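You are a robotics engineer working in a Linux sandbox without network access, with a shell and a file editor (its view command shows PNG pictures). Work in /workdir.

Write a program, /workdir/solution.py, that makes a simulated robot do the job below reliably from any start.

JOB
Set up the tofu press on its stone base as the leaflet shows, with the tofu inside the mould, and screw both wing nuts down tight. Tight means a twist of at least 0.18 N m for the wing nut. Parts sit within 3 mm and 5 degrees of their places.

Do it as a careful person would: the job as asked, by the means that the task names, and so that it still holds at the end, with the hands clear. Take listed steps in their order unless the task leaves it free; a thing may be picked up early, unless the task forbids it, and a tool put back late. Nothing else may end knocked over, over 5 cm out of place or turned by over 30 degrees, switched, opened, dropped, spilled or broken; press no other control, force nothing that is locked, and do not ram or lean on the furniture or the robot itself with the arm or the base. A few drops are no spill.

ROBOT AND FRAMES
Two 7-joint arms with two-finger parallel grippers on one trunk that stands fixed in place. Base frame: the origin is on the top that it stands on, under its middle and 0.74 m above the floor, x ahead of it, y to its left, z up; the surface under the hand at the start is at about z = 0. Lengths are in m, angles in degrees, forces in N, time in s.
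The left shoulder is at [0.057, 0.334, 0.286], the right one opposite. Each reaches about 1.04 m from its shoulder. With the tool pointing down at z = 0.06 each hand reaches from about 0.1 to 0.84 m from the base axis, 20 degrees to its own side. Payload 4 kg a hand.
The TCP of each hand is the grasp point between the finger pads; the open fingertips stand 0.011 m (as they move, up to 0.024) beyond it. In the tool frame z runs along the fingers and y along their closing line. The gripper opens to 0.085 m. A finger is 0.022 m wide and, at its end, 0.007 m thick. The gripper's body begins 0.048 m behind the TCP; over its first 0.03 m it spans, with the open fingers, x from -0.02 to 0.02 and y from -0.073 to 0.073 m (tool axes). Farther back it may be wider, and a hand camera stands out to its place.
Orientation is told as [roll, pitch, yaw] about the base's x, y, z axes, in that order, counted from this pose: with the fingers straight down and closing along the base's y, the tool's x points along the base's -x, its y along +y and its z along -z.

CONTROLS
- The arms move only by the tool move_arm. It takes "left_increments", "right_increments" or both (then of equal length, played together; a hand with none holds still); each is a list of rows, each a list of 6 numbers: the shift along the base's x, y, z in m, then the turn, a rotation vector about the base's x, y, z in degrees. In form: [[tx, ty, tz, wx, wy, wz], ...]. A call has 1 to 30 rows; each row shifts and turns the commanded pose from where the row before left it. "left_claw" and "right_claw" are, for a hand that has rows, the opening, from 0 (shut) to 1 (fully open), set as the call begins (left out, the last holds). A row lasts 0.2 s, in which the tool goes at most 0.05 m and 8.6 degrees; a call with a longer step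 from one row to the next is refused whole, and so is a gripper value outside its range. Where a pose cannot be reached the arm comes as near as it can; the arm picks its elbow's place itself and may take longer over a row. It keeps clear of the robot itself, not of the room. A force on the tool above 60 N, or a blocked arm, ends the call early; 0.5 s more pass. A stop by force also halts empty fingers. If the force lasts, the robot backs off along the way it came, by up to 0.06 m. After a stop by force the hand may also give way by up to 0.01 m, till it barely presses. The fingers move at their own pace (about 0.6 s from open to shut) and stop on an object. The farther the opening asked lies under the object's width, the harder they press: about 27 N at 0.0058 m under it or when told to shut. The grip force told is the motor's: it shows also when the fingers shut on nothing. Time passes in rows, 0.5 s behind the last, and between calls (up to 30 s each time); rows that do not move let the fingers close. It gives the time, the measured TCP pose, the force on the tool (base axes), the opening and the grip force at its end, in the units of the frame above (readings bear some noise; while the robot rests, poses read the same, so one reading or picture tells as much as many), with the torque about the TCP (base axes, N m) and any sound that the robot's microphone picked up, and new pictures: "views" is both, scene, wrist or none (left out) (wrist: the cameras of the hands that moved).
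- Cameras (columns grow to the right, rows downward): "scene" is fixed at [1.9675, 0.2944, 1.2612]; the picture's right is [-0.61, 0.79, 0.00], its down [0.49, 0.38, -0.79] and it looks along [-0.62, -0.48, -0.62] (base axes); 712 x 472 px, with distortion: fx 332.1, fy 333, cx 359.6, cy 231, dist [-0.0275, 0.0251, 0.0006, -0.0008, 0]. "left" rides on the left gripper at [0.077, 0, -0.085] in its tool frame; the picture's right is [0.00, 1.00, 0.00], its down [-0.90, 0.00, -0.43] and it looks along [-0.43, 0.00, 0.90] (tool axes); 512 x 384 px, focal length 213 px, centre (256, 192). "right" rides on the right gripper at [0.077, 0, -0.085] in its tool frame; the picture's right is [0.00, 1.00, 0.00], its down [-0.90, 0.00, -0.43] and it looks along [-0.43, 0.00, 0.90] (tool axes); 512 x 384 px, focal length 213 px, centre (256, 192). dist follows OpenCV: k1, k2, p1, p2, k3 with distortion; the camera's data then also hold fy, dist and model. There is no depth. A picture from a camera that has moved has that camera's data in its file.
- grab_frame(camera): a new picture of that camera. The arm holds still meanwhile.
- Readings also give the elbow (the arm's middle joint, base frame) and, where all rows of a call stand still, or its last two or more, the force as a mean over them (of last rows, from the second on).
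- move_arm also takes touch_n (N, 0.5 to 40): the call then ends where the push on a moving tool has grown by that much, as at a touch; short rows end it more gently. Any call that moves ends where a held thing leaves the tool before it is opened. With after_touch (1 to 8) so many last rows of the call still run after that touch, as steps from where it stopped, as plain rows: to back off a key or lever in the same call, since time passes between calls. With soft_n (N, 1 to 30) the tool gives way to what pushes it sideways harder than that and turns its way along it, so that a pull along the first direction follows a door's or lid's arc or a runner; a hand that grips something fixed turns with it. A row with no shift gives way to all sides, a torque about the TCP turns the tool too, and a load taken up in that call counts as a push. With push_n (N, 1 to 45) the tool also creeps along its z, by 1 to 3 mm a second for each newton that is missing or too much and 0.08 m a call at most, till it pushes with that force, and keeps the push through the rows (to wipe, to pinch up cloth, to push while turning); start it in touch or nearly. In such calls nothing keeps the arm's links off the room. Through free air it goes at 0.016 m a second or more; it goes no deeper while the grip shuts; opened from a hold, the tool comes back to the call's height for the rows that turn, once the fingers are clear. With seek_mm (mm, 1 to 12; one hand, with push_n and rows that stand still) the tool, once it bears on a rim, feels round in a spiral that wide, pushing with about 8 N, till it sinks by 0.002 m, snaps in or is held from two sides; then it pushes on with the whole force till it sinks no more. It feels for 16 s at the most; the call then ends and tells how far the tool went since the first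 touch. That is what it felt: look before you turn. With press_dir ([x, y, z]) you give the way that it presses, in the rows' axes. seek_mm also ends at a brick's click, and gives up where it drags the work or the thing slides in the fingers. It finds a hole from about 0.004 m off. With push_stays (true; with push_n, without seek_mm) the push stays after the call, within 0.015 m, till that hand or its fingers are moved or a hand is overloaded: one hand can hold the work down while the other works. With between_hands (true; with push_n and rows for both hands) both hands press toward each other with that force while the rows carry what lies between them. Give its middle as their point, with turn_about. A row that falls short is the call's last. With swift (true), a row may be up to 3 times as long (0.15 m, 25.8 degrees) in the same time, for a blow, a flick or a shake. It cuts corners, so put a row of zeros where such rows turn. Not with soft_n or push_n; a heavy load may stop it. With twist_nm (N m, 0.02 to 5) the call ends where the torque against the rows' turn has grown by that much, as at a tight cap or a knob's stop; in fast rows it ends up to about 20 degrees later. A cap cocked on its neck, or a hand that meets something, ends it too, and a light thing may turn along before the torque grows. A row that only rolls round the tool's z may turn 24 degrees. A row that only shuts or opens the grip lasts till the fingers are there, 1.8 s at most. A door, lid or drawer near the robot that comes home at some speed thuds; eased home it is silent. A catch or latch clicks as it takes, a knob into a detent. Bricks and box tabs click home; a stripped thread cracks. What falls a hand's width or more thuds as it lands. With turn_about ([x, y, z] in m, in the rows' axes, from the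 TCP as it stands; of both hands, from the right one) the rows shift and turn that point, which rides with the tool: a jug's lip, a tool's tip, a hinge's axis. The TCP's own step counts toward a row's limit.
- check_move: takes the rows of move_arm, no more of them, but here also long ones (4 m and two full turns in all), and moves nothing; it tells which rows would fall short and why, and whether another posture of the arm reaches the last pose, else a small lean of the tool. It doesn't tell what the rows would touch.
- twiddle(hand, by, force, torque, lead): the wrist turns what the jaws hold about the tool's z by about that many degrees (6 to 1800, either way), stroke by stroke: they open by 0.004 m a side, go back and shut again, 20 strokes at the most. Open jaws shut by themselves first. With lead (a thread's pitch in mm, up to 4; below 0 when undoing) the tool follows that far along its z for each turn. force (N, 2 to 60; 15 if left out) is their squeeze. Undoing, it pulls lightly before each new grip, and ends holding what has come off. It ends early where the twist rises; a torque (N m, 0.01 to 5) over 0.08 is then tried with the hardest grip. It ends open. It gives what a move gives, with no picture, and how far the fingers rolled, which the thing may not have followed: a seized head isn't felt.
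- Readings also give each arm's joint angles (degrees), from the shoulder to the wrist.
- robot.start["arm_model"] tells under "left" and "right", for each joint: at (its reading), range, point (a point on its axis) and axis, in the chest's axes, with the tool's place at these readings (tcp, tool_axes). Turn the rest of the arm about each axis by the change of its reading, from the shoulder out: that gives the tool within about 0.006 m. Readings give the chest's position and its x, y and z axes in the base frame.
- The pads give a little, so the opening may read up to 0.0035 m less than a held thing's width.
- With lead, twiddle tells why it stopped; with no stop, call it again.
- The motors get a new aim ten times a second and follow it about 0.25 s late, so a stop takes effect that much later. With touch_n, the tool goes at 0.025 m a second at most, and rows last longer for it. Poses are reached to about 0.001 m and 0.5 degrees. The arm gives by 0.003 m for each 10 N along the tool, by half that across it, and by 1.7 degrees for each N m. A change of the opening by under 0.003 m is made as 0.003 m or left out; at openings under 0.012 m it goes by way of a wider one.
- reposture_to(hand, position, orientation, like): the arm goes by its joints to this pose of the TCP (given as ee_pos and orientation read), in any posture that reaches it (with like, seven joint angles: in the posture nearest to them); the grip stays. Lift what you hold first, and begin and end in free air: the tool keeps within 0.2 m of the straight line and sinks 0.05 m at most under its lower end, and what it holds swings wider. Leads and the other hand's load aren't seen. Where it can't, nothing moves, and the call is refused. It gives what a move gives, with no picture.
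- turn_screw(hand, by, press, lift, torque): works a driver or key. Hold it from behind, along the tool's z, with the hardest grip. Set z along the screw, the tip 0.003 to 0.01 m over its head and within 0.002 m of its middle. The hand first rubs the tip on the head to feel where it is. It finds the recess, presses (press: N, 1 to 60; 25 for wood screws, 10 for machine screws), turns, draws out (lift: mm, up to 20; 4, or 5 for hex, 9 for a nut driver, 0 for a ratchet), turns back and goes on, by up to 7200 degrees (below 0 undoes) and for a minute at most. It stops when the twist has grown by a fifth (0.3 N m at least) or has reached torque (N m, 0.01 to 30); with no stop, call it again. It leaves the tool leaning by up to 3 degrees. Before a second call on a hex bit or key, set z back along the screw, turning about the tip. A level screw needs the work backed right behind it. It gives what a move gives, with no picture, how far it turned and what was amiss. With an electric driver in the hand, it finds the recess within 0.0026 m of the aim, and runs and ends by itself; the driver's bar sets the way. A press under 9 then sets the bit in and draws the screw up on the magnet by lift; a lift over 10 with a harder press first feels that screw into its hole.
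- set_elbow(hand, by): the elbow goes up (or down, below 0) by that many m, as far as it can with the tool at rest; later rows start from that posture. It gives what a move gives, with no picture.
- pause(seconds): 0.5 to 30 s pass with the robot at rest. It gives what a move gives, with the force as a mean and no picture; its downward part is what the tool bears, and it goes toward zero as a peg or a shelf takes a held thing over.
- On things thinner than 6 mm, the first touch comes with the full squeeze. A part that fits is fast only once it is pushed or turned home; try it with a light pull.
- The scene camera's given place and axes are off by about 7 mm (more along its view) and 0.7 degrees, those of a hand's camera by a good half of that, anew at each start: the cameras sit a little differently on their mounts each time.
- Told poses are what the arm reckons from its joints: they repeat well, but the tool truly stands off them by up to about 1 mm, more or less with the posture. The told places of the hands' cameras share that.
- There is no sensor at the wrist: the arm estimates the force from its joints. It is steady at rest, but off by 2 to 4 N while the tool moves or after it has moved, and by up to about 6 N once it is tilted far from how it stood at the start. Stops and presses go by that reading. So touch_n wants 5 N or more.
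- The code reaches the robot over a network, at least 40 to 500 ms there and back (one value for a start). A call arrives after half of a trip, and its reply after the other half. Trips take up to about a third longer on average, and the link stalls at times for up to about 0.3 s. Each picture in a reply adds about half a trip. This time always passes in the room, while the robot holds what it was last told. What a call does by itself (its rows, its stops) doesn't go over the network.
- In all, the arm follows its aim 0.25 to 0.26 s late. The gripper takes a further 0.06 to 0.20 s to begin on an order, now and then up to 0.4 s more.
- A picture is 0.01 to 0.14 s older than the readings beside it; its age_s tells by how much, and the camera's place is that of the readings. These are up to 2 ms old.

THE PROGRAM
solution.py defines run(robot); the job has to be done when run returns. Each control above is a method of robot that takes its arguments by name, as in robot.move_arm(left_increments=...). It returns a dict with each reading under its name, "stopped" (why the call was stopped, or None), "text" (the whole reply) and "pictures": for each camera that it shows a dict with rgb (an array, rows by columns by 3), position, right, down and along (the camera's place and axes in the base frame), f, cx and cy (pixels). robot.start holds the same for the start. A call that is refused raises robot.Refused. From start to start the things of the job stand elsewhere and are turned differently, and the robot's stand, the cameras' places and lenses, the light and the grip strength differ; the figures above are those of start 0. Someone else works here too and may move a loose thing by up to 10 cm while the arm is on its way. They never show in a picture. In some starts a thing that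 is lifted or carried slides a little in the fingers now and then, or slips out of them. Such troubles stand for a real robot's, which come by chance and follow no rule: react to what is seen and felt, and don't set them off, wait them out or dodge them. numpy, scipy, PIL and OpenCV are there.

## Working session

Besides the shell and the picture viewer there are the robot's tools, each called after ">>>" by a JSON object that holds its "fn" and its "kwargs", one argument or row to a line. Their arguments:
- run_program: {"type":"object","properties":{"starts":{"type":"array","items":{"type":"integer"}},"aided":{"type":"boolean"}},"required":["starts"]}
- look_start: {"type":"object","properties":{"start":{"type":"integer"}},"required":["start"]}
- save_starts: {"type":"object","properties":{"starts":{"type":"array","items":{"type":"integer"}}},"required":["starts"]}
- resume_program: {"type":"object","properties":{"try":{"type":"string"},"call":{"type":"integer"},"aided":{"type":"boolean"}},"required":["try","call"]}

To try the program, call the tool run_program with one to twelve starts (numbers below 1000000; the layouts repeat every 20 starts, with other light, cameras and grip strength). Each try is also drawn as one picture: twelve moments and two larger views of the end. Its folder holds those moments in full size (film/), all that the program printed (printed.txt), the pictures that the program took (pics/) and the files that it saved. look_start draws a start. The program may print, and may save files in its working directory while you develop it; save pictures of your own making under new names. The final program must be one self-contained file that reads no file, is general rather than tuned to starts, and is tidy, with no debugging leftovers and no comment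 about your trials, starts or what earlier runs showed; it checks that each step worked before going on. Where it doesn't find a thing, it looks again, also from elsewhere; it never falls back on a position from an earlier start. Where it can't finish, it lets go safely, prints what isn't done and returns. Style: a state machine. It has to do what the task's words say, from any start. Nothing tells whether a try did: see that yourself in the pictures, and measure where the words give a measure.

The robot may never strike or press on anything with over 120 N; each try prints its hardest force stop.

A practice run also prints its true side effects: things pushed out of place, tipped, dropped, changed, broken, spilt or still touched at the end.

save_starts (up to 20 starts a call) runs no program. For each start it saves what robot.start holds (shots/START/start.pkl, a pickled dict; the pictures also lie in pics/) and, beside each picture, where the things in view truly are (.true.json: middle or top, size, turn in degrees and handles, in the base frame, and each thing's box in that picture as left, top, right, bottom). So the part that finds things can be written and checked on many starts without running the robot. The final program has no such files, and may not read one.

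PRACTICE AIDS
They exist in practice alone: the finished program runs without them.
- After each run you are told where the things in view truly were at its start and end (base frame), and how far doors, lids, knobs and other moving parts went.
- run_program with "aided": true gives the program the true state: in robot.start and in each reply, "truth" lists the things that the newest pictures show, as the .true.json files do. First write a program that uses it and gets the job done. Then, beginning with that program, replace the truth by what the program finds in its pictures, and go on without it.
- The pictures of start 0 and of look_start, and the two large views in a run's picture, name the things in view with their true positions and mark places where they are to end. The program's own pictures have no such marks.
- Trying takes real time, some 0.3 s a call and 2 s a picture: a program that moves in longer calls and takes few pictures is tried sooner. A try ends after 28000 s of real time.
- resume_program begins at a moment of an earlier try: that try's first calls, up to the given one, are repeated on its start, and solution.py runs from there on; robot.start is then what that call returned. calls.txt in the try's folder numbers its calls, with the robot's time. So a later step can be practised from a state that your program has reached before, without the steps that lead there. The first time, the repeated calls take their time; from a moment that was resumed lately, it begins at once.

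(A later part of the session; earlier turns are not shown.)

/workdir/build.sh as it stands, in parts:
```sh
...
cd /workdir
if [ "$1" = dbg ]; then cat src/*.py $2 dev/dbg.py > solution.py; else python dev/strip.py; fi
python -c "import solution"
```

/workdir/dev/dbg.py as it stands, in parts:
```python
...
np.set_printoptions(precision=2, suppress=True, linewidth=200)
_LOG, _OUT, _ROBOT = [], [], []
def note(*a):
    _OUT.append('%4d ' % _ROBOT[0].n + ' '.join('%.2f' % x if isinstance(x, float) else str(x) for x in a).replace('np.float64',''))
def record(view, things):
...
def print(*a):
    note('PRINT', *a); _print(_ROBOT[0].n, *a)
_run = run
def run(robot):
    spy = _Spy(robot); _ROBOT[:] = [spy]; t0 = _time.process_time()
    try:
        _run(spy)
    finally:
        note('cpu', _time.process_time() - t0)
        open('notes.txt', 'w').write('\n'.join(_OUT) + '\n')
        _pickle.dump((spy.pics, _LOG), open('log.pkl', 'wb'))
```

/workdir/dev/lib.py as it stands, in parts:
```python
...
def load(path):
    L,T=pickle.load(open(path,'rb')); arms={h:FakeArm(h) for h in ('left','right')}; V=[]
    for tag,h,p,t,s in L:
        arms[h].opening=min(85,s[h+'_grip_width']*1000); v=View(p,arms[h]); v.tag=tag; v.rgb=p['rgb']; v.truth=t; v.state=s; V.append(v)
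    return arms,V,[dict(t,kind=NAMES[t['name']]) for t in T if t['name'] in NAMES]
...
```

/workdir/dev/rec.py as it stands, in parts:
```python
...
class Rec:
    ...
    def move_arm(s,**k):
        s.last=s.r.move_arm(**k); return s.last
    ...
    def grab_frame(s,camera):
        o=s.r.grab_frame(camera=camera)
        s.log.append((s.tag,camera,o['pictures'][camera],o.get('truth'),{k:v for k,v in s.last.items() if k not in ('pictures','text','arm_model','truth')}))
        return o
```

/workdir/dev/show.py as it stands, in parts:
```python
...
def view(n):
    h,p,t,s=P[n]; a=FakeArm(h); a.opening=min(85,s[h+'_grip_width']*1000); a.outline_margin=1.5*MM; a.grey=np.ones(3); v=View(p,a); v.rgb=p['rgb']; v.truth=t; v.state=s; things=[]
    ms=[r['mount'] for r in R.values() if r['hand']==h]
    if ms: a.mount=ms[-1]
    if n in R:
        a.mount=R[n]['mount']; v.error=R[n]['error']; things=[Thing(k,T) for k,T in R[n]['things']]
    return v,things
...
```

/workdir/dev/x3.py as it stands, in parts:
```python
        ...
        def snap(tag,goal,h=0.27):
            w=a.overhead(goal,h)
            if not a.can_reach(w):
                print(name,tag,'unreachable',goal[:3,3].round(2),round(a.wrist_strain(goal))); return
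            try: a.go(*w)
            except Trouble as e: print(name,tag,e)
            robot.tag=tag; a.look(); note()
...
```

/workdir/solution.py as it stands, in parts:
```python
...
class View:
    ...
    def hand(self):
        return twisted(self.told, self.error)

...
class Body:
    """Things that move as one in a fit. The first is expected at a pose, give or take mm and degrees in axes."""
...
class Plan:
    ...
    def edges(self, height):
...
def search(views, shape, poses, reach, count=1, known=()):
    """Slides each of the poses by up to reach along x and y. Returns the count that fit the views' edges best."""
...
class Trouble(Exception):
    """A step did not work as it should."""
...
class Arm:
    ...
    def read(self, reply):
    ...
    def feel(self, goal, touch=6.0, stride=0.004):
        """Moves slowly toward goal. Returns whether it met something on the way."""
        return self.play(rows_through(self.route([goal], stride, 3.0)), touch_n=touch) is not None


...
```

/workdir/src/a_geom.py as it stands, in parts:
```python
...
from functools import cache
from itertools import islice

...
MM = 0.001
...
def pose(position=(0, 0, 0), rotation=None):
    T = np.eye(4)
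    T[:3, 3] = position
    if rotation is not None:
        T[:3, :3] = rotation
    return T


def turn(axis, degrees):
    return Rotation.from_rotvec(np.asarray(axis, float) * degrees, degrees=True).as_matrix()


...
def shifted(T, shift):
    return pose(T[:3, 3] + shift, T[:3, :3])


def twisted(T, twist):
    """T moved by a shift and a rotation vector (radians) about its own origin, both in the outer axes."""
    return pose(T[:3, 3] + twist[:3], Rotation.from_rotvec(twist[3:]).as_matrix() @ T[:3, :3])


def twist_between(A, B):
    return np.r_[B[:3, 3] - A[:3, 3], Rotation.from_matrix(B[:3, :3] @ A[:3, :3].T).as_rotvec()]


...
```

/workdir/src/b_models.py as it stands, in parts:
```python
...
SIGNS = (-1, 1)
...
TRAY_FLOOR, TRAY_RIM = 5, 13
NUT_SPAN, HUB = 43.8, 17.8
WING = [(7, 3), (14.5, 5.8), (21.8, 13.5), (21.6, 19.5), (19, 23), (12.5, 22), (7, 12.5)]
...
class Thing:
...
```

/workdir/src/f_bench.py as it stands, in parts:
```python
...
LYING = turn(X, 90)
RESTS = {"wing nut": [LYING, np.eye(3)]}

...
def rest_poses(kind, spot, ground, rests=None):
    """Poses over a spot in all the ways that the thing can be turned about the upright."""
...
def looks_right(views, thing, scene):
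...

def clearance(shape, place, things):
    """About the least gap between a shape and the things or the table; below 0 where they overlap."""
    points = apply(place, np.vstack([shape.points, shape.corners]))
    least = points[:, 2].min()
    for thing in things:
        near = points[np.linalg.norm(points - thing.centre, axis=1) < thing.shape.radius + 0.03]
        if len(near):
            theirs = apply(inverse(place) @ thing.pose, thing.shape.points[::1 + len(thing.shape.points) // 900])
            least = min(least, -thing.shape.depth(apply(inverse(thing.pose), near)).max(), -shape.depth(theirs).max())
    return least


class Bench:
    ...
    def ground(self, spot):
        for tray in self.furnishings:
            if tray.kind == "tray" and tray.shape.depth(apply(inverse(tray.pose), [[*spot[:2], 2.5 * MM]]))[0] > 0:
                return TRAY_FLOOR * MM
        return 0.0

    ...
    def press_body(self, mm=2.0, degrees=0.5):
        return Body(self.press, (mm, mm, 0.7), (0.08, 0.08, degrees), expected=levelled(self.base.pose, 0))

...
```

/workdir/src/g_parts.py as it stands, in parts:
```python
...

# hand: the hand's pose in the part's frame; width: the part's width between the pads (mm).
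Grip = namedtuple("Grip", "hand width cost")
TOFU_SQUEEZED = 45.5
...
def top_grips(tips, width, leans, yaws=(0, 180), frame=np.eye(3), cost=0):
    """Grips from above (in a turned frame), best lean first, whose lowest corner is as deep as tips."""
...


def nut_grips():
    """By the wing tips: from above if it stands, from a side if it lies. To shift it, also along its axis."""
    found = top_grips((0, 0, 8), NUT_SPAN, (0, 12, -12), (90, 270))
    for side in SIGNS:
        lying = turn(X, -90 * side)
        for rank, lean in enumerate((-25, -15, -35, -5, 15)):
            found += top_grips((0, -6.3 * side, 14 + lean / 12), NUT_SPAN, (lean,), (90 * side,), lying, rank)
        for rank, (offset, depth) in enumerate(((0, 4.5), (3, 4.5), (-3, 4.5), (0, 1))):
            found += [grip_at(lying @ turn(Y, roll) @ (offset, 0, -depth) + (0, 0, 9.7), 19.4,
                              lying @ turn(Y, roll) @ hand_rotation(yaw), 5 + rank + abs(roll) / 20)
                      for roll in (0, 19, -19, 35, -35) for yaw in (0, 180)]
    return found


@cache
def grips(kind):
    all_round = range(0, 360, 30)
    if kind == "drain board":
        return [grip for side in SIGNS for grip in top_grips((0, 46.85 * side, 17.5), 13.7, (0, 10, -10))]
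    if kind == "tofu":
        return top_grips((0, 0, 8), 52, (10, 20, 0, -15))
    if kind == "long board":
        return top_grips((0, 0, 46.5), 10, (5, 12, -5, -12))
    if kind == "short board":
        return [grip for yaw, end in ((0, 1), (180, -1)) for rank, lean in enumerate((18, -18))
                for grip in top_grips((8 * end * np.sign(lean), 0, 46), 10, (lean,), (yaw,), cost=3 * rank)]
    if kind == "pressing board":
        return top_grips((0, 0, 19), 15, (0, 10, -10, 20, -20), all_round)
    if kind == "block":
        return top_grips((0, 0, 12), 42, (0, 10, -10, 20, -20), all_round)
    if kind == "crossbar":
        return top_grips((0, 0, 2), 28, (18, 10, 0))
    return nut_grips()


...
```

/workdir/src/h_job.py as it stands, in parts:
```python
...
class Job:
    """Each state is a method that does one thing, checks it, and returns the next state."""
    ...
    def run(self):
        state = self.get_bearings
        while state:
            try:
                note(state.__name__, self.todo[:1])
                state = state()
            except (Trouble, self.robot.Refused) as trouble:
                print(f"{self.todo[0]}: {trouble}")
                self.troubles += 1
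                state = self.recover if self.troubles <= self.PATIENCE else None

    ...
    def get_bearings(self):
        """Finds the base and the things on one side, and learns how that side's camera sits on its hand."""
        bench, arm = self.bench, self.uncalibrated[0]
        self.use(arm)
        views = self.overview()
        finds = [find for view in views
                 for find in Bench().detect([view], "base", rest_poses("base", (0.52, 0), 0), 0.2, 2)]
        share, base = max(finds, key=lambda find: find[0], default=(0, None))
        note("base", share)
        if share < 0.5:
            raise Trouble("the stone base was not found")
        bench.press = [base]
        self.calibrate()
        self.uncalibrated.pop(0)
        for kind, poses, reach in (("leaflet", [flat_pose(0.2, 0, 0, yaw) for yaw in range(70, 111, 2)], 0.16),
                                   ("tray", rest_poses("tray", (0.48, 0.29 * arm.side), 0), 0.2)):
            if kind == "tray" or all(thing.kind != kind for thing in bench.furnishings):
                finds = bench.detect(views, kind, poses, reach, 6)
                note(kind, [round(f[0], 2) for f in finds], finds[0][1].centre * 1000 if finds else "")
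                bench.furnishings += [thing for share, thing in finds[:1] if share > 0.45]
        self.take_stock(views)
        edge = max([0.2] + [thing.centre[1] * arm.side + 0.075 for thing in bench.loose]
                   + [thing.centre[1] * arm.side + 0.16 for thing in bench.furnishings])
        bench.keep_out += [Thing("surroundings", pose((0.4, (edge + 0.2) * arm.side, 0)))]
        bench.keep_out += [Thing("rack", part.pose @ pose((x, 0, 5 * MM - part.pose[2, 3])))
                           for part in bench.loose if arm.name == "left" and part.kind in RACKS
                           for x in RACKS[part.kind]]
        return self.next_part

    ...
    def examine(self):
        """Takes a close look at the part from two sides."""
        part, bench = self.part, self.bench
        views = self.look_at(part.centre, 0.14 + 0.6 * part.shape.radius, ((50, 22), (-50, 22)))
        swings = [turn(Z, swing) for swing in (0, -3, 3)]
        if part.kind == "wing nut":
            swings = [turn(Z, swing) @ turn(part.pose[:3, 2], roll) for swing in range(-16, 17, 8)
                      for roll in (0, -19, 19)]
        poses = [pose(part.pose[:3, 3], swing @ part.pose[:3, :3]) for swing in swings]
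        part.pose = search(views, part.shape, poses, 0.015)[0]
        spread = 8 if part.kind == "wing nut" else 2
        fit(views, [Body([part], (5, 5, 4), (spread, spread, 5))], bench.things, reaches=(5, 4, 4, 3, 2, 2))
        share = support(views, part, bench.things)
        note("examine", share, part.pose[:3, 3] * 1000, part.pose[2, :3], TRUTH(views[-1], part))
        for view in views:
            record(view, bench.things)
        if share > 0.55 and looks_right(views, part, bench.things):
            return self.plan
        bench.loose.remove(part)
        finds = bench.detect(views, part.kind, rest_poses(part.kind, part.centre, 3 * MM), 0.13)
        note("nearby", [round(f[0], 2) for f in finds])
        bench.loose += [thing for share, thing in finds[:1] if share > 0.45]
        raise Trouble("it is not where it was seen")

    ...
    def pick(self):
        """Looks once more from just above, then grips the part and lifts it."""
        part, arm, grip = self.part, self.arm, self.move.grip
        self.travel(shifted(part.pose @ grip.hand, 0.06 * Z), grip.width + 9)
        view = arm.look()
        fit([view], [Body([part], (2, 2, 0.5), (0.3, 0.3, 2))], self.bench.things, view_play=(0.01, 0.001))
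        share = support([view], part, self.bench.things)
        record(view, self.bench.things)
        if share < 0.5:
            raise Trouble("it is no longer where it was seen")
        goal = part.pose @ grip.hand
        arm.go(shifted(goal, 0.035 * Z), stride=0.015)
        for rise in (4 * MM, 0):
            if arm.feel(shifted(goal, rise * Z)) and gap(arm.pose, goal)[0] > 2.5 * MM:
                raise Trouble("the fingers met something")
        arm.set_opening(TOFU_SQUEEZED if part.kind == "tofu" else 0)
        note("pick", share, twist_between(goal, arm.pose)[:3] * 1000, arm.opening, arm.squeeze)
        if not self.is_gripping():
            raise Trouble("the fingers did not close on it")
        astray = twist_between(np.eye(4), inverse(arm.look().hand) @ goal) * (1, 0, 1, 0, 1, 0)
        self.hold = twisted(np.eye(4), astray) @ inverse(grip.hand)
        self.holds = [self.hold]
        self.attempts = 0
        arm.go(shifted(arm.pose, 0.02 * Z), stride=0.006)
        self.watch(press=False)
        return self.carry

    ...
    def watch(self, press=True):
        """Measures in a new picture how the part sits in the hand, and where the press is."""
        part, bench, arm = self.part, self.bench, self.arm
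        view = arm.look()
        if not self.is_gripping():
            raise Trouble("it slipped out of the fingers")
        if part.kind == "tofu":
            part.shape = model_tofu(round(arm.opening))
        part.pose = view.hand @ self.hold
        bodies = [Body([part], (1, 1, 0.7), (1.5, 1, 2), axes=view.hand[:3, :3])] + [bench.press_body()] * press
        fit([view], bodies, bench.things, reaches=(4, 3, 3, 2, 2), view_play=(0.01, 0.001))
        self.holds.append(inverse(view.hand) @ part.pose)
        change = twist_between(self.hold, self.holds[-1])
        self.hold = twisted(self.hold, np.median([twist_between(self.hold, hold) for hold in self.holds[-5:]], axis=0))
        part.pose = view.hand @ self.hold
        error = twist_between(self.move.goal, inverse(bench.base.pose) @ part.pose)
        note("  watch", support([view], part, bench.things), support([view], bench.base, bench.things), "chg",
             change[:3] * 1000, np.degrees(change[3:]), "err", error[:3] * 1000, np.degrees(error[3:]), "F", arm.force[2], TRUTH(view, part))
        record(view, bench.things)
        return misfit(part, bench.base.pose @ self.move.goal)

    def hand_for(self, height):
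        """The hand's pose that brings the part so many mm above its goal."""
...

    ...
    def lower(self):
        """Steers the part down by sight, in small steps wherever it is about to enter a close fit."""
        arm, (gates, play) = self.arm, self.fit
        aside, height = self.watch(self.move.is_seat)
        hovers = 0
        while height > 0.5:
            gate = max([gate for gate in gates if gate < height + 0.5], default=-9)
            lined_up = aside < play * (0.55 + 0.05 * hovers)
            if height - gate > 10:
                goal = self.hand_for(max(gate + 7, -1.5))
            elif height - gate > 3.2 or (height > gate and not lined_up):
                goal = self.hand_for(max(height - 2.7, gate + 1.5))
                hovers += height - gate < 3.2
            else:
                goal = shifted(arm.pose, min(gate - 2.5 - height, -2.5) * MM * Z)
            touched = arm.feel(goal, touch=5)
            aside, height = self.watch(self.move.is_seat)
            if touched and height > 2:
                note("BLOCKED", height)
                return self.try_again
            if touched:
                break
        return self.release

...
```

View /workdir/v/s.png

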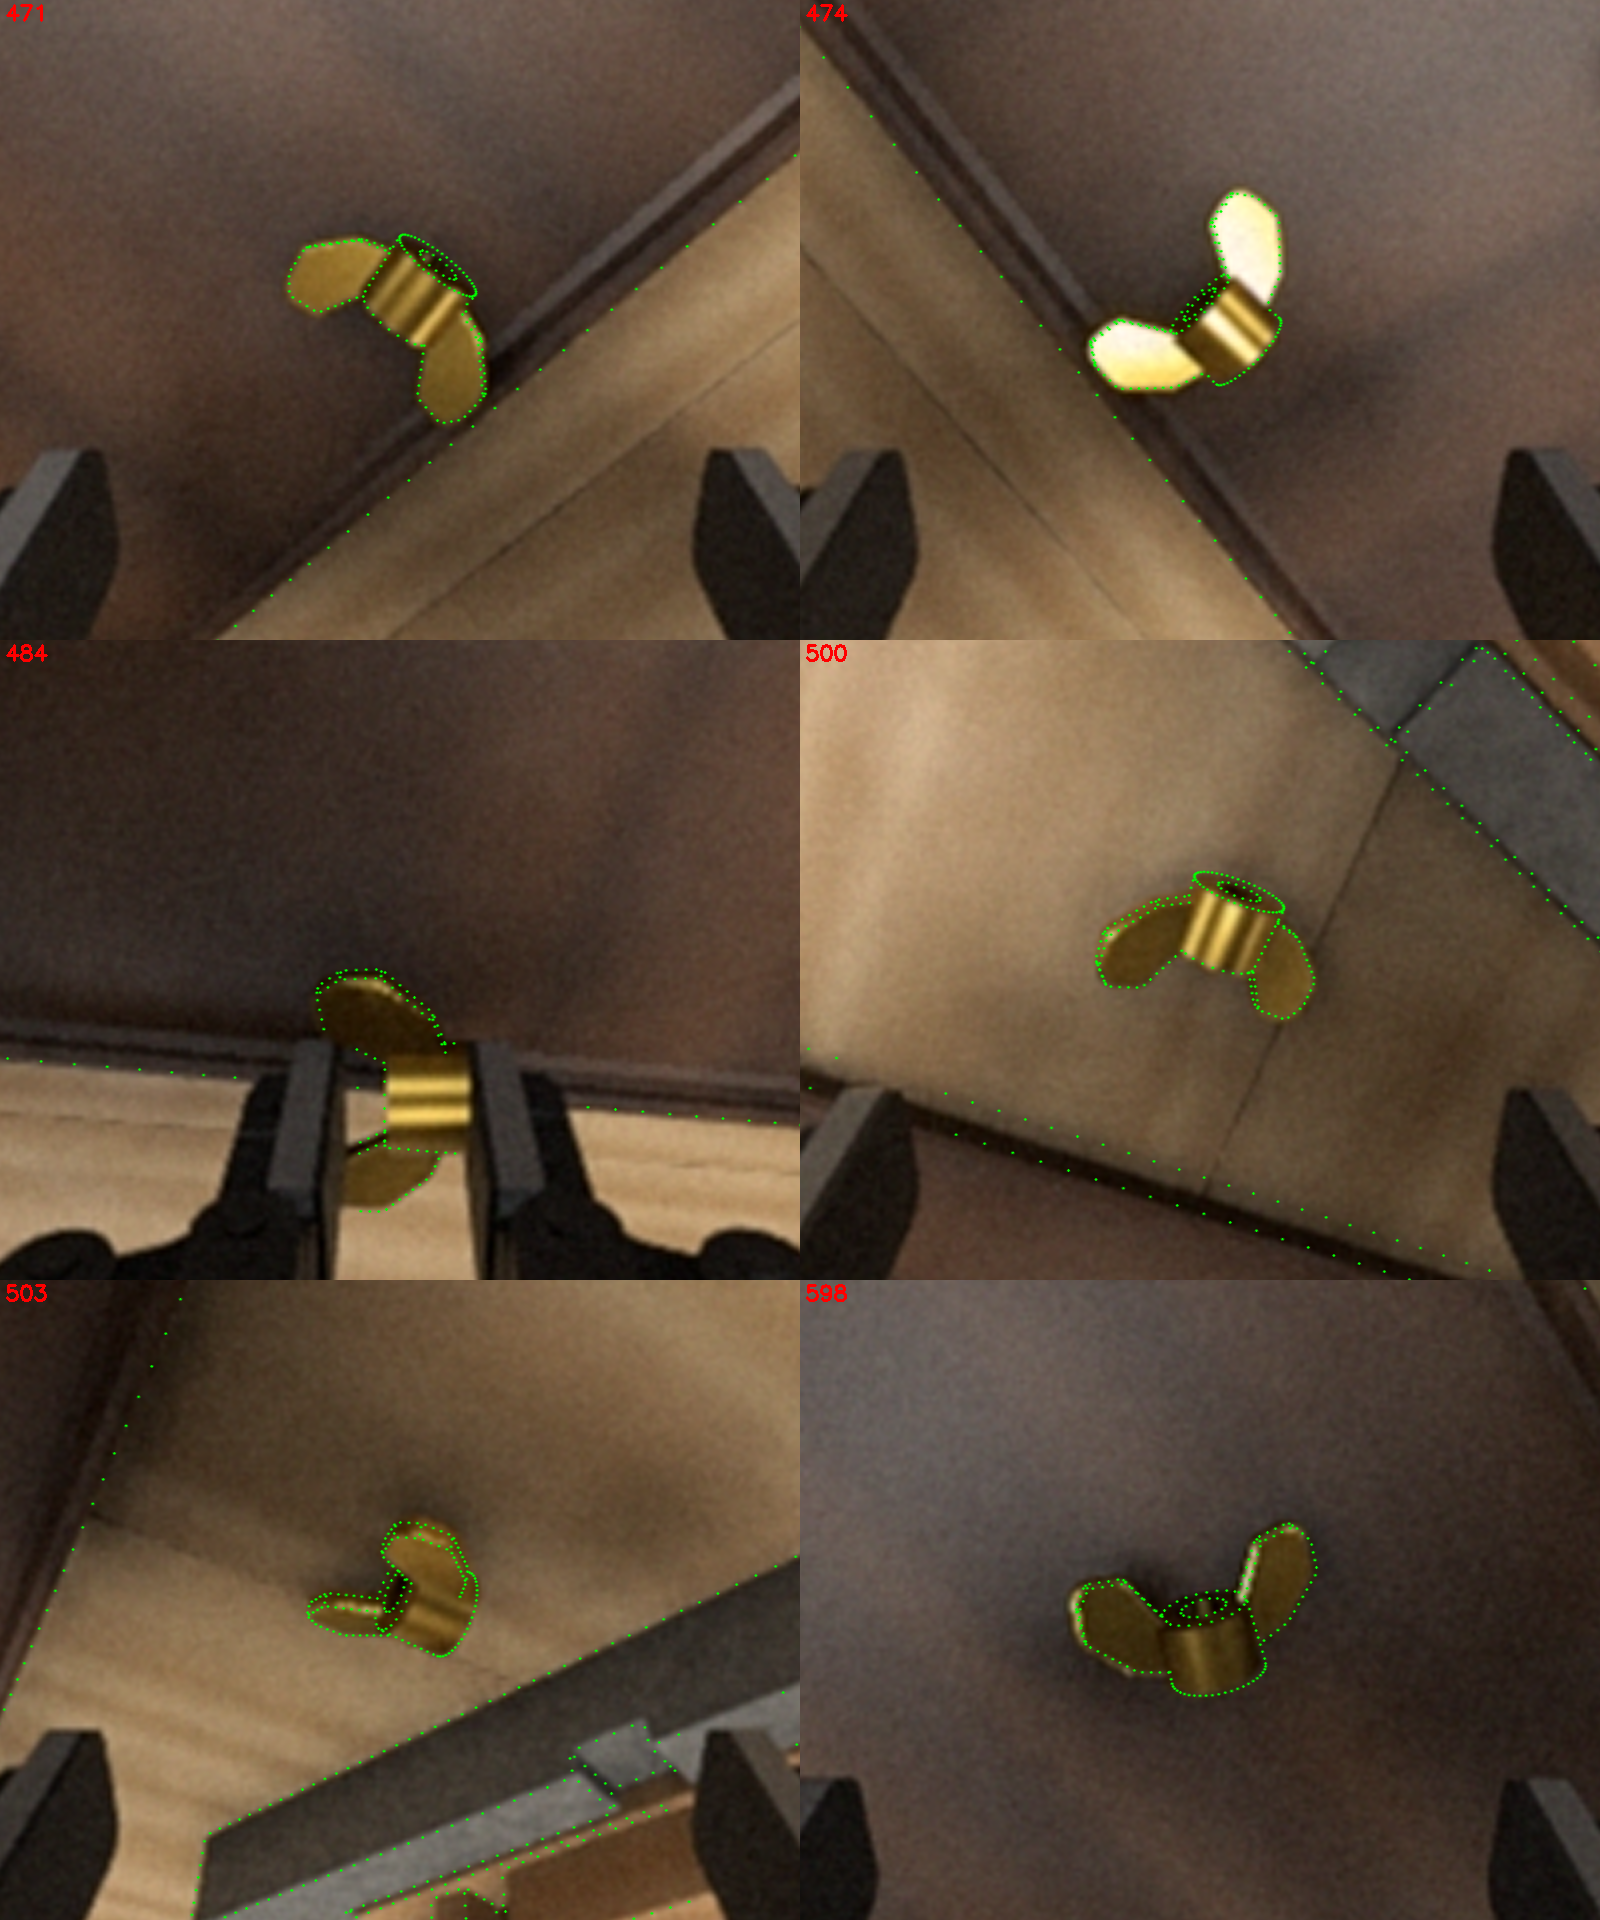

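```bash
cd /workdir
python - <<'EOF'
s=open('src/g_parts.py').read()
a=s.index('def nut_grips'); b=s.index('@cache\ndef grips')
s=s[:a]+'''def nut_grips():
    """By the wing tips: from above if it stands, from a side if it lies. To shift it, also along its axis."""
    found = top_grips((0, 0, 8), NUT_SPAN, (0, 12, -12), (90, 270))
    for side, roll in product(SIGNS, (0, NUT_ROLL, -NUT_ROLL)):
        level = turn(Z, roll) @ turn(X, -90 * side)
        for rank, lean in enumerate((-14, -22, -7, -30, 14)):
            along = 16.5 + np.sign(lean) * (11 * np.cos(np.radians(lean)) - 2) + 35 / lean
            tips = level @ (0, 0, -7) + (0, 0, along)
            found += [grip._replace(on_ground=True)
                      for grip in top_grips(tips, NUT_SPAN - abs(roll) / 13, (lean,), (90 * side,), level, rank)]
        for rank, (offset, depth) in enumerate(((0, 4.5), (3, 4.5), (-3, 4.5), (0, 1))):
            found += [grip for lean in (0, 16, -16) for grip in
                      top_grips(level @ (offset, 0, -depth) + (0, 0, 9.7), 19.4, (lean,), frame=level,
                                cost=5 + rank + abs(lean) / 20)]
    return found


'''+s[b:]
s=s.replace('''# hand: the hand's pose in the part's frame; width: the part's width between the pads (mm).
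Grip = namedtuple("Grip", "hand width cost")''','''# hand: the hand's pose in the part's frame; width: between the pads (mm); on_ground: the tips touch down first.
Grip = namedtuple("Grip", "hand width cost on_ground", defaults=[False])''')
open('src/g_parts.py','w').write(s)
s=open('src/a_geom.py').read()
s=s.replace("import islice","import islice, product")
open('src/a_geom.py','w').write(s)
s=open('src/b_models.py').read()
s=s.replace("NUT_SPAN, HUB = 43.8, 17.8","NUT_SPAN, NUT_ROLL = 43.8, 18")
open('src/b_models.py','w').write(s)
s=open('src/f_bench.py').read()
s=s.replace('''RESTS = {"wing nut": [LYING, np.eye(3)]}''','''RESTS = {"wing nut": [LYING @ turn(Z, NUT_ROLL), LYING @ turn(Z, -NUT_ROLL), LYING, np.eye(3)]}''')
open('src/f_bench.py','w').write(s)
s=open('src/h_job.py').read()
a=s.index("        swings = [turn(Z, swing) for"); b=s.index("        spread = 8")
s=s[:a]+'''        poses = [pose(part.pose[:3, 3], turn(Z, swing) @ part.pose[:3, :3]) for swing in (0, -3, 3)]
        if part.kind == "wing nut":
            poses += rest_poses(part.kind, part.centre, bench.ground(part.centre))
        part.pose = search(views, part.shape, poses, 0.015)[0]
'''+s[b:]
s=s.replace("if share > 0.55 and looks_right(views, part, bench.things):","if share > borne_out(part) and looks_right(views, part, bench.things):")
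s=s.replace('''        if share < 0.5:
            raise Trouble("it is no longer''','''        if share < borne_out(part) - 0.05:
            raise Trouble("it is no longer''')
s=s.replace('''                raise Trouble("the fingers met something")
''','''                raise Trouble("the fingers met something")
        if grip.on_ground:
            arm.feel(shifted(goal, -3 * MM * Z), touch=4, stride=0.001)
''')
s=s.replace("bodies = [Body([part], (1, 1, 0.7), (1.5, 1, 2), axes=view.hand[:3, :3])] + [bench.press_body()] * press",
"""degrees = (8, 4, 4) if part.kind == "wing nut" else (1.5, 1, 2)
        bodies = [Body([part], (1, 1, 0.7), degrees, axes=view.hand[:3, :3])] + [bench.press_body()] * press""")
s=s.replace('''                goal = self.hand_for(max(height - 2.7, gate + 1.5))
''','''                goal = self.hand_for(max(height - 2.7, gate + 1.5))
                goal = twisted(goal, twist_between(goal, arm.pose) * (0.35, 0.35, 0, 0.35, 0.35, 0.35))
''')
open('src/h_job.py','w').write(s)
s=open('src/f_bench.py').read()
s=s.replace('''def clearance(''','''def borne_out(thing):
    """The support above which a close picture counts as showing the thing. Shiny brass shows few of its edges."""
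    return 0.4 if thing.kind == "wing nut" else 0.55


def clearance(''')
open('src/f_bench.py','w').write(s)
s=open('dev/dbg.py').read()
s=s.replace('''        _run(spy)
''','''        _JOB.append(Job(spy))
        if os.path.exists('/workdir/resume.pkl') and robot.start['time'] > 1:
            _restore(_JOB[0], spy)
        _JOB[0].run()
''').replace("_LOG, _OUT, _ROBOT = [], [], []","import os, copy\n_LOG, _OUT, _ROBOT, _JOB, _SNAP = [], [], [], [], {}")
s=s.replace("        _pickle.dump((spy.pics, _LOG), open('log.pkl', 'wb'))","        _pickle.dump((spy.pics, _LOG), open('log.pkl', 'wb')); _pickle.dump(_SNAP, open('snap.pkl', 'wb'))")
s=s.replace("def note(*a):\n","""def _snap():
    j = _JOB[0]; b = j.bench
    _SNAP[_ROBOT[0].n] = copy.deepcopy(dict(todo=j.todo, arm=j.arms.index(j.arm), arms=[(a.mount, a.grey, a.offsets) for a in j.arms],
        bench={k: [(t.kind, t.pose) for t in getattr(b, k)] for k in ('furnishings', 'loose', 'press', 'keep_out')}))
def _restore(j, spy):
    n, s = _pickle.load(open('/workdir/resume.pkl', 'rb')); spy.n = n
    j.todo = s['todo']; j.arm = j.arms[s['arm']]; j.uncalibrated = []
    for a, (a.mount, a.grey, a.offsets) in zip(j.arms, s['arms']): a.outline_margin = 1.5 * MM
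    for k, L in s['bench'].items(): setattr(j.bench, k, [Thing(*t) for t in L])
def note(*a):
    if a[0] == 'next_part': _snap()
""")
open('dev/dbg.py','w').write(s)
s=open('src/h_job.py').read()
s=s.replace("        state = self.get_bearings\n","        state = self.next_part\n")
open('src/h_job.py','w').write(s)
EOF
cat > dev/res.py <<'EOF'
# res.py RUN CALL : embeds the job's knowledge at that call (a next_part moment) into solution.py for resume_program
import sys,glob,pickle,base64
run=sorted(glob.glob(f'/workdir/runs/{sys.argv[1]}*'))[-1]; S=pickle.load(open(run+'/snap.pkl','rb'))
if len(sys.argv)<3: print({k:v['todo'][:1] for k,v in S.items()}); sys.exit()
n=int(sys.argv[2]); s=open('/workdir/solution.py').read()
s=s.replace("os.path.exists('/workdir/resume.pkl') and ","").replace("_pickle.load(open('/workdir/resume.pkl', 'rb'))","_pickle.loads(%r)"%pickle.dumps((n,S[n])))
open('/workdir/solution.py','w').write(s); print(run,n,S[n]['todo'])
EOF
./build.sh dbg
```

```text
(no output)
```

>>> {"fn": "run_program", "kwargs": {
  "starts": [0,1,2],
  "aided": true
}}

```text
start 0: the program ran to its end; ended at 1175 s after 823 calls; force stops 0; side effects: none; picture: runs/018_start0/film.png
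truly, at the start (base frame, m): stone press base middle [0.471, 0.059, 0.076], turned -20.0 degrees; drain board middle [0.558, -0.219, 0.019], turned 88.0 degrees; block of tofu middle [0.444, -0.264, 0.023], turned 88.0 degrees; pressing board middle [0.363, -0.261, 0.024], turned 88.0 degrees; round pressure block middle [0.446, -0.144, 0.023], turned 88.0 degrees; press crossbar middle [0.474, 0.45, 0.02], turned -180.0 degrees; long mould board middle [0.489, 0.33, 0.035], turned 90.0 degrees; short mould board middle [0.589, 0.33, 0.035], turned 90.0 degrees; long mould board middle [0.439, 0.33, 0.035], turned 90.0 degrees; short mould board middle [0.539, 0.33, 0.035], turned 90.0 degrees; wing nut middle [0.378, -0.115, 0.014], turned 25.0 degrees; wing nut middle [0.342, 0.364, 0.014], turned -170.0 degrees; tofu press leaflet middle [0.184, -0.015, 0.133], turned 93.0 degrees; mould board tray middle [0.474, 0.365, 0.009], turned 90.0 degrees; tofu tray middle [0.478, -0.216, 0.007], turned 88.0 degrees
truly, at the end (base frame, m): stone press base middle [0.471, 0.059, 0.076], turned -20.0 degrees; drain board middle [0.471, 0.059, 0.036], turned -20.0 degrees; pressing board middle [0.471, 0.059, 0.093], turned 160.0 degrees; round pressure block middle [0.47, 0.059, 0.102], turned 64.0 degrees; press crossbar middle [0.472, 0.059, 0.128], turned 160.0 degrees; long mould board middle [0.459, 0.027, 0.06], turned 159.0 degrees; short mould board middle [0.522, 0.04, 0.06], turned 70.0 degrees; long mould board middle [0.482, 0.091, 0.06], turned 160.0 degrees; short mould board middle [0.419, 0.079, 0.06], turned 70.0 degrees; wing nut middle [0.374, 0.095, 0.154], turned 99.0 degrees; wing nut middle [0.515, 0.152, 0.012], turned -62.0 degrees; mould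 board tray middle [0.474, 0.365, 0.009], turned 90.0 degrees; tofu tray middle [0.475, -0.216, 0.007], turned 88.0 degrees
521 wing nut: the fingers did not close on it
530 wing nut: it is not where it was seen
546 wing nut: the fingers did not close on it
554 wing nut: it is not where it was seen
623 wing nut: it is nowhere to be seen
643 wing nut: it is nowhere to be seen
663 wing nut: it is nowhere to be seen
683 wing nut: it is nowhere to be seen
703 wing nut: it is nowhere to be seen
723 wing nut: it is nowhere to be seen
743 wing nut: it is nowhere to be seen
763 wing nut: it is nowhere to be seen
783 wing nut: it is nowhere to be seen
803 wing nut: it is nowhere to be seen
823 wing nut: it is nowhere to be seen

start 1: the program ran to its end; ended at 710 s after 567 calls; force stops 0; side effects: none; picture: runs/018_start1/film.png
truly, at the start (base frame, m): stone press base middle [0.501, 0.011, 0.076], turned 166.0 degrees; drain board middle [0.622, -0.268, 0.019], turned 93.0 degrees; block of tofu middle [0.512, -0.323, 0.023], turned 93.0 degrees; pressing board middle [0.432, -0.327, 0.024], turned 93.0 degrees; round pressure block middle [0.317, -0.356, 0.018], turned 29.0 degrees; press crossbar middle [0.525, 0.4, 0.02], turned -180.0 degrees; long mould board middle [0.54, 0.28, 0.035], turned 90.0 degrees; short mould board middle [0.64, 0.28, 0.035], turned 90.0 degrees; long mould board middle [0.49, 0.28, 0.035], turned 90.0 degrees; short mould board middle [0.59, 0.28, 0.035], turned 90.0 degrees; wing nut middle [0.413, -0.171, 0.014], turned 108.0 degrees; wing nut middle [0.442, 0.32, 0.014], turned 24.0 degrees; tofu press leaflet middle [0.233, 0.017, 0.133], turned 91.0 degrees; mould board tray middle [0.525, 0.315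, 0.009], turned 90.0 degrees; tofu tray middle [0.542, -0.272, 0.007], turned 93.0 degrees
truly, at the end (base frame, m): stone press base middle [0.501, 0.011, 0.076], turned 166.0 degrees; drain board middle [0.501, 0.011, 0.036], turned 166.0 degrees; pressing board middle [0.501, 0.011, 0.093], turned 166.0 degrees; round pressure block middle [0.5, 0.011, 0.102], turned 24.0 degrees; press crossbar middle [0.501, 0.01, 0.128], turned 166.0 degrees; long mould board middle [0.508, 0.044, 0.06], turned 166.0 degrees; short mould board middle [0.554, -0.002, 0.06], turned 76.0 degrees; long mould board middle [0.492, -0.022, 0.06], turned 166.0 degrees; short mould board middle [0.446, 0.024, 0.06], turned 76.0 degrees; wing nut middle [0.445, 0.321, 0.014], turned 24.0 degrees; mould board tray middle [0.525, 0.315, 0.009], turned 90.0 degrees; patchwork cloth middle [0.321, 0.583, 0.024], its own corners [[0.318, 0.595, 0.006], [0.35, 0.699, 0.006], [0.291, 0.546, 0.031], [0.352, 0.53, 0.014]], 15% lying open; flat bamboo basket middle [0.345, 0.595, 0.018], turned 90.0 degrees; tofu press leaflet middle [0.233, 0.017, 0.133], turned 91.0 degrees; tofu tray middle [0.542, -0.272, 0.007], turned 93.0 degrees
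483 wing nut: no grip is free
489 wing nut: no grip is free
495 wing nut: no grip is free
501 wing nut: no grip is free
507 wing nut: no grip is free
513 wing nut: no grip is free
519 wing nut: no grip is free
525 wing nut: no grip is free
531 wing nut: no grip is free
537 wing nut: no grip is free
543 wing nut: no grip is free
549 wing nut: no grip is free
555 wing nut: no grip is free
561 wing nut: no grip is free
567 wing nut: no grip is free

start 2: the program ran to its end; ended at 790 s after 597 calls; force stops 0; side effects: none; picture: runs/018_start2/film.png
truly, at the start (base frame, m): stone press base middle [0.501, 0.053, 0.076], turned 171.0 degrees; drain board middle [0.579, -0.257, 0.019], turned 91.0 degrees; block of tofu middle [0.468, -0.31, 0.023], turned 91.0 degrees; pressing board middle [0.287, -0.287, 0.019], turned 132.0 degrees; round pressure block middle [0.479, -0.182, 0.023], turned 123.0 degrees; press crossbar middle [0.475, 0.45, 0.02], turned -180.0 degrees; long mould board middle [0.49, 0.33, 0.035], turned 90.0 degrees; short mould board middle [0.59, 0.33, 0.035], turned 90.0 degrees; long mould board middle [0.44, 0.33, 0.035], turned 90.0 degrees; short mould board middle [0.54, 0.33, 0.035], turned 90.0 degrees; wing nut middle [0.354, -0.16, 0.014], turned 177.0 degrees; wing nut middle [0.403, 0.335, 0.014], turned 67.0 degrees; mould board tray middle [0.475, 0.365, 0.009], turned 90.0 degrees; tofu tray middle [0.499, -0.259, 0.007], turned 91.0 degrees; tofu press leaflet middle [0.186, 0.041, 0.133], turned 91.0 degrees
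truly, at the end (base frame, m): stone press base middle [0.501, 0.053, 0.076], turned 171.0 degrees; drain board middle [0.501, 0.053, 0.036], turned -9.0 degrees; pressing board middle [0.501, 0.053, 0.093], turned 171.0 degrees; round pressure block middle [0.5, 0.054, 0.102], turned 116.0 degrees; press crossbar middle [0.5, 0.052, 0.128], turned 171.0 degrees; long mould board middle [0.495, 0.019, 0.06], turned 171.0 degrees; short mould board middle [0.447, 0.061, 0.06], turned 80.0 degrees; long mould board middle [0.506, 0.086, 0.06], turned 171.0 degrees; short mould board middle [0.555, 0.044, 0.06], turned 81.0 degrees; wing nut middle [0.395, 0.335, 0.017], turned 26.0 degrees; mould board tray middle [0.475, 0.37, 0.009], turned 90.0 degrees; patchwork cloth middle [0.271, 0.633, 0.024], its own corners [[0.268, 0.645, 0.006], [0.3, 0.749, 0.006], [0.241, 0.596, 0.031], [0.302, 0.58, 0.014]], 15% lying open; flat bamboo basket middle [0.295, 0.645, 0.018], turned 90.0 degrees; tofu press leaflet middle [0.186, 0.041, 0.133], turned 91.0 degrees; tofu tray middle [0.499, -0.259, 0.007], turned 91.0 degrees
505 wing nut: the fingers did not close on it
507 wing nut: the left hand did not reach its goal (out of reach)
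515 wing nut: no grip is free
521 wing nut: no grip is free
527 wing nut: no grip is free
533 wing nut: no grip is free
547 wing nut: the fingers did not close on it
555 wing nut: it is not where it was seen
561 wing nut: no grip is free
567 wing nut: no grip is free
573 wing nut: no grip is free
579 wing nut: no grip is free
585 wing nut: no grip is free
591 wing nut: no grip is free
597 wing nut: no grip is free
```

```bash
cd /workdir && X='next_part|carry|release|inspect|plan [a-z]|pick [a-z]|examine [a-z]|recover'; ./n 018_start0 455 610 "$X" | sed -E 's/chg \[[^]]*\] \[[^]]*\] //'; echo; ./n 018_start1 470 484 "$X"; echo;  ./n 018_start2 490 556 "$X"; grep -c BLOCKED runs/018*/notes.txt; python dev/res.py 018_start0;python dev/res.py 018_start1;python dev/res.py 018_start2
```

```text
 455 lower crossbar
 456 watch 0.77 0.39 err [-0.25 -0.22 14.84] [0.25 0.15 0.41] F -2.10 T[0 -1 1]/0
 458 watch 0.82 0.36 err [0.21 0.39 7.64] [0.04 -0.11 0.11] F -1.60 T[1 -2 1]/1
 458 BLOCKED 7.88
 458 try_again crossbar
 459 lower crossbar
 460 watch 0.79 0.39 err [0.39 0.43 16.38] [0.01 -0.05 0.09] F -3.70 T[1 -2 1]/1
 462 watch 0.83 0.36 err [0.44 0.41 5.01] [0.03 0.21 0.14] F -1.70 T[1 -2 2]/1
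 462 BLOCKED 5.46
 462 try_again crossbar
 463 lower crossbar
 464 watch 0.82 0.39 err [0.18 -0.45 13.22] [0.03 0.27 0.15] F -2.20 T[1 -2 1]/1
 466 watch 0.64 0.35 err [0.71 0.52 5.24] [-0.01 0.26 0.17] F -1.80 T[0 -2 1]/2
 466 BLOCKED 5.78
 466 try_again crossbar
 467 lower crossbar
 468 watch 0.62 0.38 err [0.45 0. 13.75] [-0.01 0.28 0.17] F 0.20 T[1 -1 1]/2
 470 watch 0.82 0.34 err [-0.4 -0.63 -0.44] [-0.27 0.39 -0.26] F 2.80 T[1 -2 1]/1
 478 INSPECT crossbar 0.73 [-0.55 0.05 -0.62] [0.96 0.22 -0.1] T[1 0 1]/0
 484 examine 0.59 [343.53 352.7 14.63] [0.38 0.92 -0.07] T[1 0 0]/90
 484 plan False 5.00 62.44 59.23
 491 pick 0.42 [-0.28 -0.41 0.26] 19.10 26.80
 494 watch 0.40 0.00 err [214.09 -116.6 25.03] [5.17 1.35 -19.77] F -2.30 T[1 0 0]/92
 496 lower wing nut
 497 watch 0.52 0.25 err [-0.07 0.09 17.34] [-0.94 1.49 -0.12] F -1.30 T[0 -1 0]/87
 499 watch 0.41 0.23 err [0.13 -0.47 7.69] [-0.11 -0.01 0.56] F 2.00 T[0 0 1]/87
 501 watch 0.47 0.23 err [0.17 -0.06 4.89] [-0.23 0.24 -0.07] F 0.90 T[0 0 0]/87
 503 watch 0.47 0.14 err [0.02 0.02 2.87] [-0.04 0.54 0.49] F 1.50 T[0 0 0]/87
 505 watch 0.50 0.20 err [-0.02 -0.18 0.32] [-0.15 0.67 0.49] F 1.60 T[1 0 0]/87
 513 examine 0.58 [506.14 169.44 9.28] [0.27 0.96 -0.03] T[1 0 0]/90
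 513 plan True 1 47.66 16.94
 521 pick 0.61 [-1.31 -1.47 -0.91] 4.00 23.10
 521 PRINT wing nut: the fingers did not close on it
 530 examine 0.21 [496.26 166.47 8.08] [0.29 0.96 -0.01] T[8 -18 4]/0
 530 nearby [(0.29), (0.18), (0.14)]
 530 PRINT wing nut: it is not where it was seen
 538 examine 0.58 [370.73 -104.53 13.68] [0.29 0.96 0.01] T[0 -2 0]/90
 538 plan True 1 54.40 19.09
 546 stop: stopped in row 1 (right hand): the held thing left the tool; the commanded pose is now the measured one
 546 pick 0.44 [1.79 0.37 -0.61] 17.60 26.70
 546 PRINT wing nut: the fingers did not close on it
 554 examine 0.39 [373.16 -102.95 1.46] [0.07 0.01 1.] T[1 -1 4]/0
 554 nearby [(0.42), (0.25), (0.23)]
 554 PRINT wing nut: it is not where it was seen
 554 look_around wing nut
 564 wing nut [(0.45), (0.33)] [372.82 -104.19 14.01]
 564 wing nut [] 
 570 examine 0.49 [374.03 -104.21 3.56] [0.01 0. 1.] T[0 -1 2]/0
 570 plan True 0 56.26 53.88
 577 pick 0.54 [-0.27 0.11 0.16] 43.60 26.60
 580 watch 0.50 0.06 err [-69.32 185.69 -117.36] [-1.55 -0.7 3.06] F -0.40 T[0 -2 1]/1
 582 lower wing nut
 583 watch 0.51 0.45 err [2.37 1.32 26.25] [0.28 0.98 0.89] F 1.10 T[0 -1 1]/0
 585 watch 0.57 0.42 err [-0.14 0.73 17.45] [0.2 0.6 0.3] F -0.40 T[0 -1 2]/1
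 587 watch 0.58 0.40 err [-0.09 0.46 15.36] [-0.08 0.51 0.49] F 0.40 T[0 -1 2]/1
 589 watch 0.55 0.40 err [0.33 -0.41 13.03] [0.51 0.51 0.62] F 0.20 T[0 -1 2]/1
 591 watch 0.56 0.38 err [0.06 -0.08 12.19] [0.07 0.58 0.17] F 0.10 T[0 -2 1]/2
 593 watch 0.58 0.39 err [-0.24 -0.24 8.55] [0.07 0.77 0.11] F 0.80 T[0 -2 2]/2
 595 watch 0.54 0.36 err [1.43 -0.33 -1.29] [0.06 -0.45 0.18] F 2.60 T[0 -1 2]/0
 603 INSPECT wing nut 0.58 [0.58 -0.37 -1.] [-0.93 0.51 0.08] T[0 -1 1]/0
 603 look_around wing nut

 477 INSPECT crossbar 0.77 [-0.64 -0.21 -0.54] [0.71 0.03 -0.01] T[-2 0 1]/0
 483 examine 0.55 [441.44 331.89 14.11] [-0.2 0.98 0.02] T[-1 0 0]/90
 483 PRINT wing nut: no grip is free

 491 INSPECT crossbar 0.81 [1.31 0.29 -0.3] [0.46 -0.03 -0.03] T[0 -1 1]/0
 497 examine 0.55 [393.17 342.34 13.56] [-0.21 0.97 -0.07] T[1 1 1]/90
 497 plan True 0 68.44 14.25
 505 pick 0.39 [1.6 -1.48 5.58] 28.10 30.50
 505 PRINT wing nut: the fingers did not close on it
 507 PRINT wing nut: the left hand did not reach its goal (out of reach)
 515 examine 0.47 [398.01 335.71 10.85] [-0.15 0.99 -0.01] T[1 0 3]/90
 515 PRINT wing nut: no grip is free
 521 examine 0.51 [398.04 334.97 10.7] [-0.13 0.99 -0.01] T[1 0 3]/90
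 521 PRINT wing nut: no grip is free
 527 examine 0.50 [398.01 335.54 10.86] [-0.15 0.99 -0.] T[1 0 3]/90
 527 PRINT wing nut: no grip is free
 533 examine 0.49 [397.9 334.81 10.48] [-0.18 0.98 0.03] T[2 0 3]/90
 533 PRINT wing nut: no grip is free
 539 examine 0.53 [398.8 333.94 12.74] [-0.24 0.97 0.01] T[1 1 1]/90
 539 plan True 0 69.78 14.25
 547 pick 0.52 [0.62 -0.24 0.36] 16.80 30.50
 547 PRINT wing nut: the fingers did not close on it
 555 examine 0.36 [394.24 333.79 0.58] [-0.04 -0.04 1.] T[1 1 5]/0
 555 nearby [(0.5)]
 555 PRINT wing nut: it is not where it was seen
runs/018_start0/notes.txt:4
runs/018_start1/notes.txt:1
runs/018_start2/notes.txt:1
{0: ['drain board'], 26: ['drain board'], 52: ['drain board'], 92: ['tofu'], 129: ['long board'], 176: ['long board'], 219: ['short board'], 272: ['short board'], 327: ['pressing board'], 368: ['block'], 405: ['crossbar'], 478: ['wing nut'], 523: ['wing nut'], 530: ['wing nut'], 548: ['wing nut'], 554: ['wing nut'], 564: ['wing nut'], 603: ['wing nut'], 623: ['wing nut'], 643: ['wing nut'], 663: ['wing nut'], 683: ['wing nut'], 703: ['wing nut'], 723: ['wing nut'], 743: ['wing nut'], 763: ['wing nut'], 783: ['wing nut'], 803: ['wing nut']}
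{0: ['drain board'], 26: ['drain board'], 52: ['drain board'], 97: ['tofu'], 132: ['long board'], 191: ['long board'], 242: ['short board'], 291: ['short board'], 342: ['pressing board'], 383: ['block'], 420: ['crossbar'], 477: ['wing nut'], 483: ['wing nut'], 489: ['wing nut'], 495: ['wing nut'], 501: ['wing nut'], 507: ['wing nut'], 513: ['wing nut'], 519: ['wing nut'], 525: ['wing nut'], 531: ['wing nut'], 537: ['wing nut'], 543: ['wing nut'], 549: ['wing nut'], 555: ['wing nut'], 561: ['wing nut']}
{0: ['drain board'], 27: ['drain board'], 53: ['drain board'], 97: ['tofu'], 132: ['long board'], 185: ['long board'], 242: ['short board'], 299: ['short board'], 360: ['pressing board'], 399: ['block'], 438: ['crossbar'], 491: ['wing nut'], 509: ['wing nut'], 515: ['wing nut'], 521: ['wing nut'], 527: ['wing nut'], 533: ['wing nut'], 549: ['wing nut'], 555: ['wing nut'], 561: ['wing nut'], 567: ['wing nut'], 573: ['wing nut'], 579: ['wing nut'], 585: ['wing nut'], 591: ['wing nut']}
```

```bash
cd /workdir && sed -n 541,547p runs/018_start0/calls.txt && cat > solution.py <<'EOF'
def run(robot):
    Z=[[0]*6]
    print(robot.start['right_ee_pos'],robot.start['right_orientation'],robot.start['right_ft_force'])
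    robot.grab_frame(camera='right')
    for w in (47,44,41,38,34):
        r=robot.move_arm(right_increments=Z*2,right_claw=w/85,views='wrist')
        print(w, r['right_grip_width'], r['right_grasp_force'], r['right_ft_force'], r['stopped'],[ (t['centre'],t['yaw'],t['tilt'],t['foot_top_z']) for t in r['truth'] if 'nut' in t['name']][:1])
EOF
```

```text
541 694.6 s grab_frame
542 695.8 s move_arm
543 698.0 s move_arm
544 699.1 s move_arm
545 700.3 s move_arm
546 702.1 s move_arm
547 703.4 s move_arm
```

>>> {"fn": "resume_program", "kwargs": {
  "try": "018_start0",
  "call": 545,
  "aided": true
}}

```text
start 0: the program ran to its end; ended at 707 s after 6 calls; force stops 0; side effects: tofu left is still touched; picture: runs/019_start0/film.png
truly, at the start (base frame, m): stone press base middle [0.471, 0.059, 0.076], turned -20.0 degrees; drain board middle [0.558, -0.219, 0.019], turned 88.0 degrees; block of tofu middle [0.444, -0.264, 0.023], turned 88.0 degrees; pressing board middle [0.363, -0.261, 0.024], turned 88.0 degrees; round pressure block middle [0.446, -0.144, 0.023], turned 88.0 degrees; press crossbar middle [0.474, 0.45, 0.02], turned -180.0 degrees; long mould board middle [0.489, 0.33, 0.035], turned 90.0 degrees; short mould board middle [0.589, 0.33, 0.035], turned 90.0 degrees; long mould board middle [0.439, 0.33, 0.035], turned 90.0 degrees; short mould board middle [0.539, 0.33, 0.035], turned 90.0 degrees; wing nut middle [0.378, -0.115, 0.014], turned 25.0 degrees; wing nut middle [0.342, 0.364, 0.014], turned -170.0 degrees; tofu press leaflet middle [0.184, -0.015, 0.133], turned 93.0 degrees; mould board tray middle [0.474, 0.365, 0.009], turned 90.0 degrees; tofu tray middle [0.478, -0.216, 0.007], turned 88.0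 degrees
truly, at the end (base frame, m): stone press base middle [0.471, 0.059, 0.076], turned -20.0 degrees; drain board middle [0.471, 0.059, 0.036], turned -20.0 degrees; pressing board middle [0.471, 0.059, 0.093], turned 160.0 degrees; round pressure block middle [0.47, 0.059, 0.102], turned 64.0 degrees; press crossbar middle [0.472, 0.059, 0.128], turned 160.0 degrees; long mould board middle [0.459, 0.027, 0.06], turned 159.0 degrees; short mould board middle [0.522, 0.04, 0.06], turned 70.0 degrees; long mould board middle [0.482, 0.091, 0.06], turned 159.0 degrees; short mould board middle [0.419, 0.079, 0.06], turned 70.0 degrees; wing nut middle [0.381, -0.102, 0.013], turned 79.0 degrees; wing nut middle [0.515, 0.152, 0.012], turned -62.0 degrees; tofu tray middle [0.478, -0.216, 0.006], turned 88.0 degrees; tofu press leaflet middle [0.184, -0.015, 0.133], turned 93.0 degrees; mould board tray middle [0.474, 0.365, 0.009], turned 90.0 degrees; patchwork cloth middle [0.27, 0.633, 0.024], its own corners [[0.267, 0.645, 0.006], [0.3, 0.749, 0.006], [0.241, 0.596, 0.031], [0.301, 0.58, 0.014]], 15% lying open; flat bamboo basket middle [0.295, 0.645, 0.018], turned 90.0 degrees
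[0.3773, -0.1188, 0.0297] [1.6, -21.3, 112.1] [0.9, 1.3, 0.3]
47 0.0473 0.1 [0.8, 1.4, 0.3] None [([0.375, -0.117, 0.014], 25.0, 90, [-0.002, 0.029])]
44 0.0444 0.0 [0.9, 1.4, 0.3] None [([0.375, -0.117, 0.013], 25.0, 90, [-0.002, 0.029])]
41 0.0407 0.0 [1.5, 1.3, 1.3] stopped in row 2 (right hand): the held thing left the tool; the commanded pose is now the measured one [([0.381, -0.102, 0.013], 79.0, 90, [-0.002, 0.029])]
38 0.0381 0.1 [1.7, 1.7, 1.1] None [([0.381, -0.102, 0.013], 79.0, 90, [-0.002, 0.029])]
34 0.0341 0.8 [1.7, 1.7, 1.2] None [([0.381, -0.102, 0.013], 79.0, 90, [-0.002, 0.029])]
```

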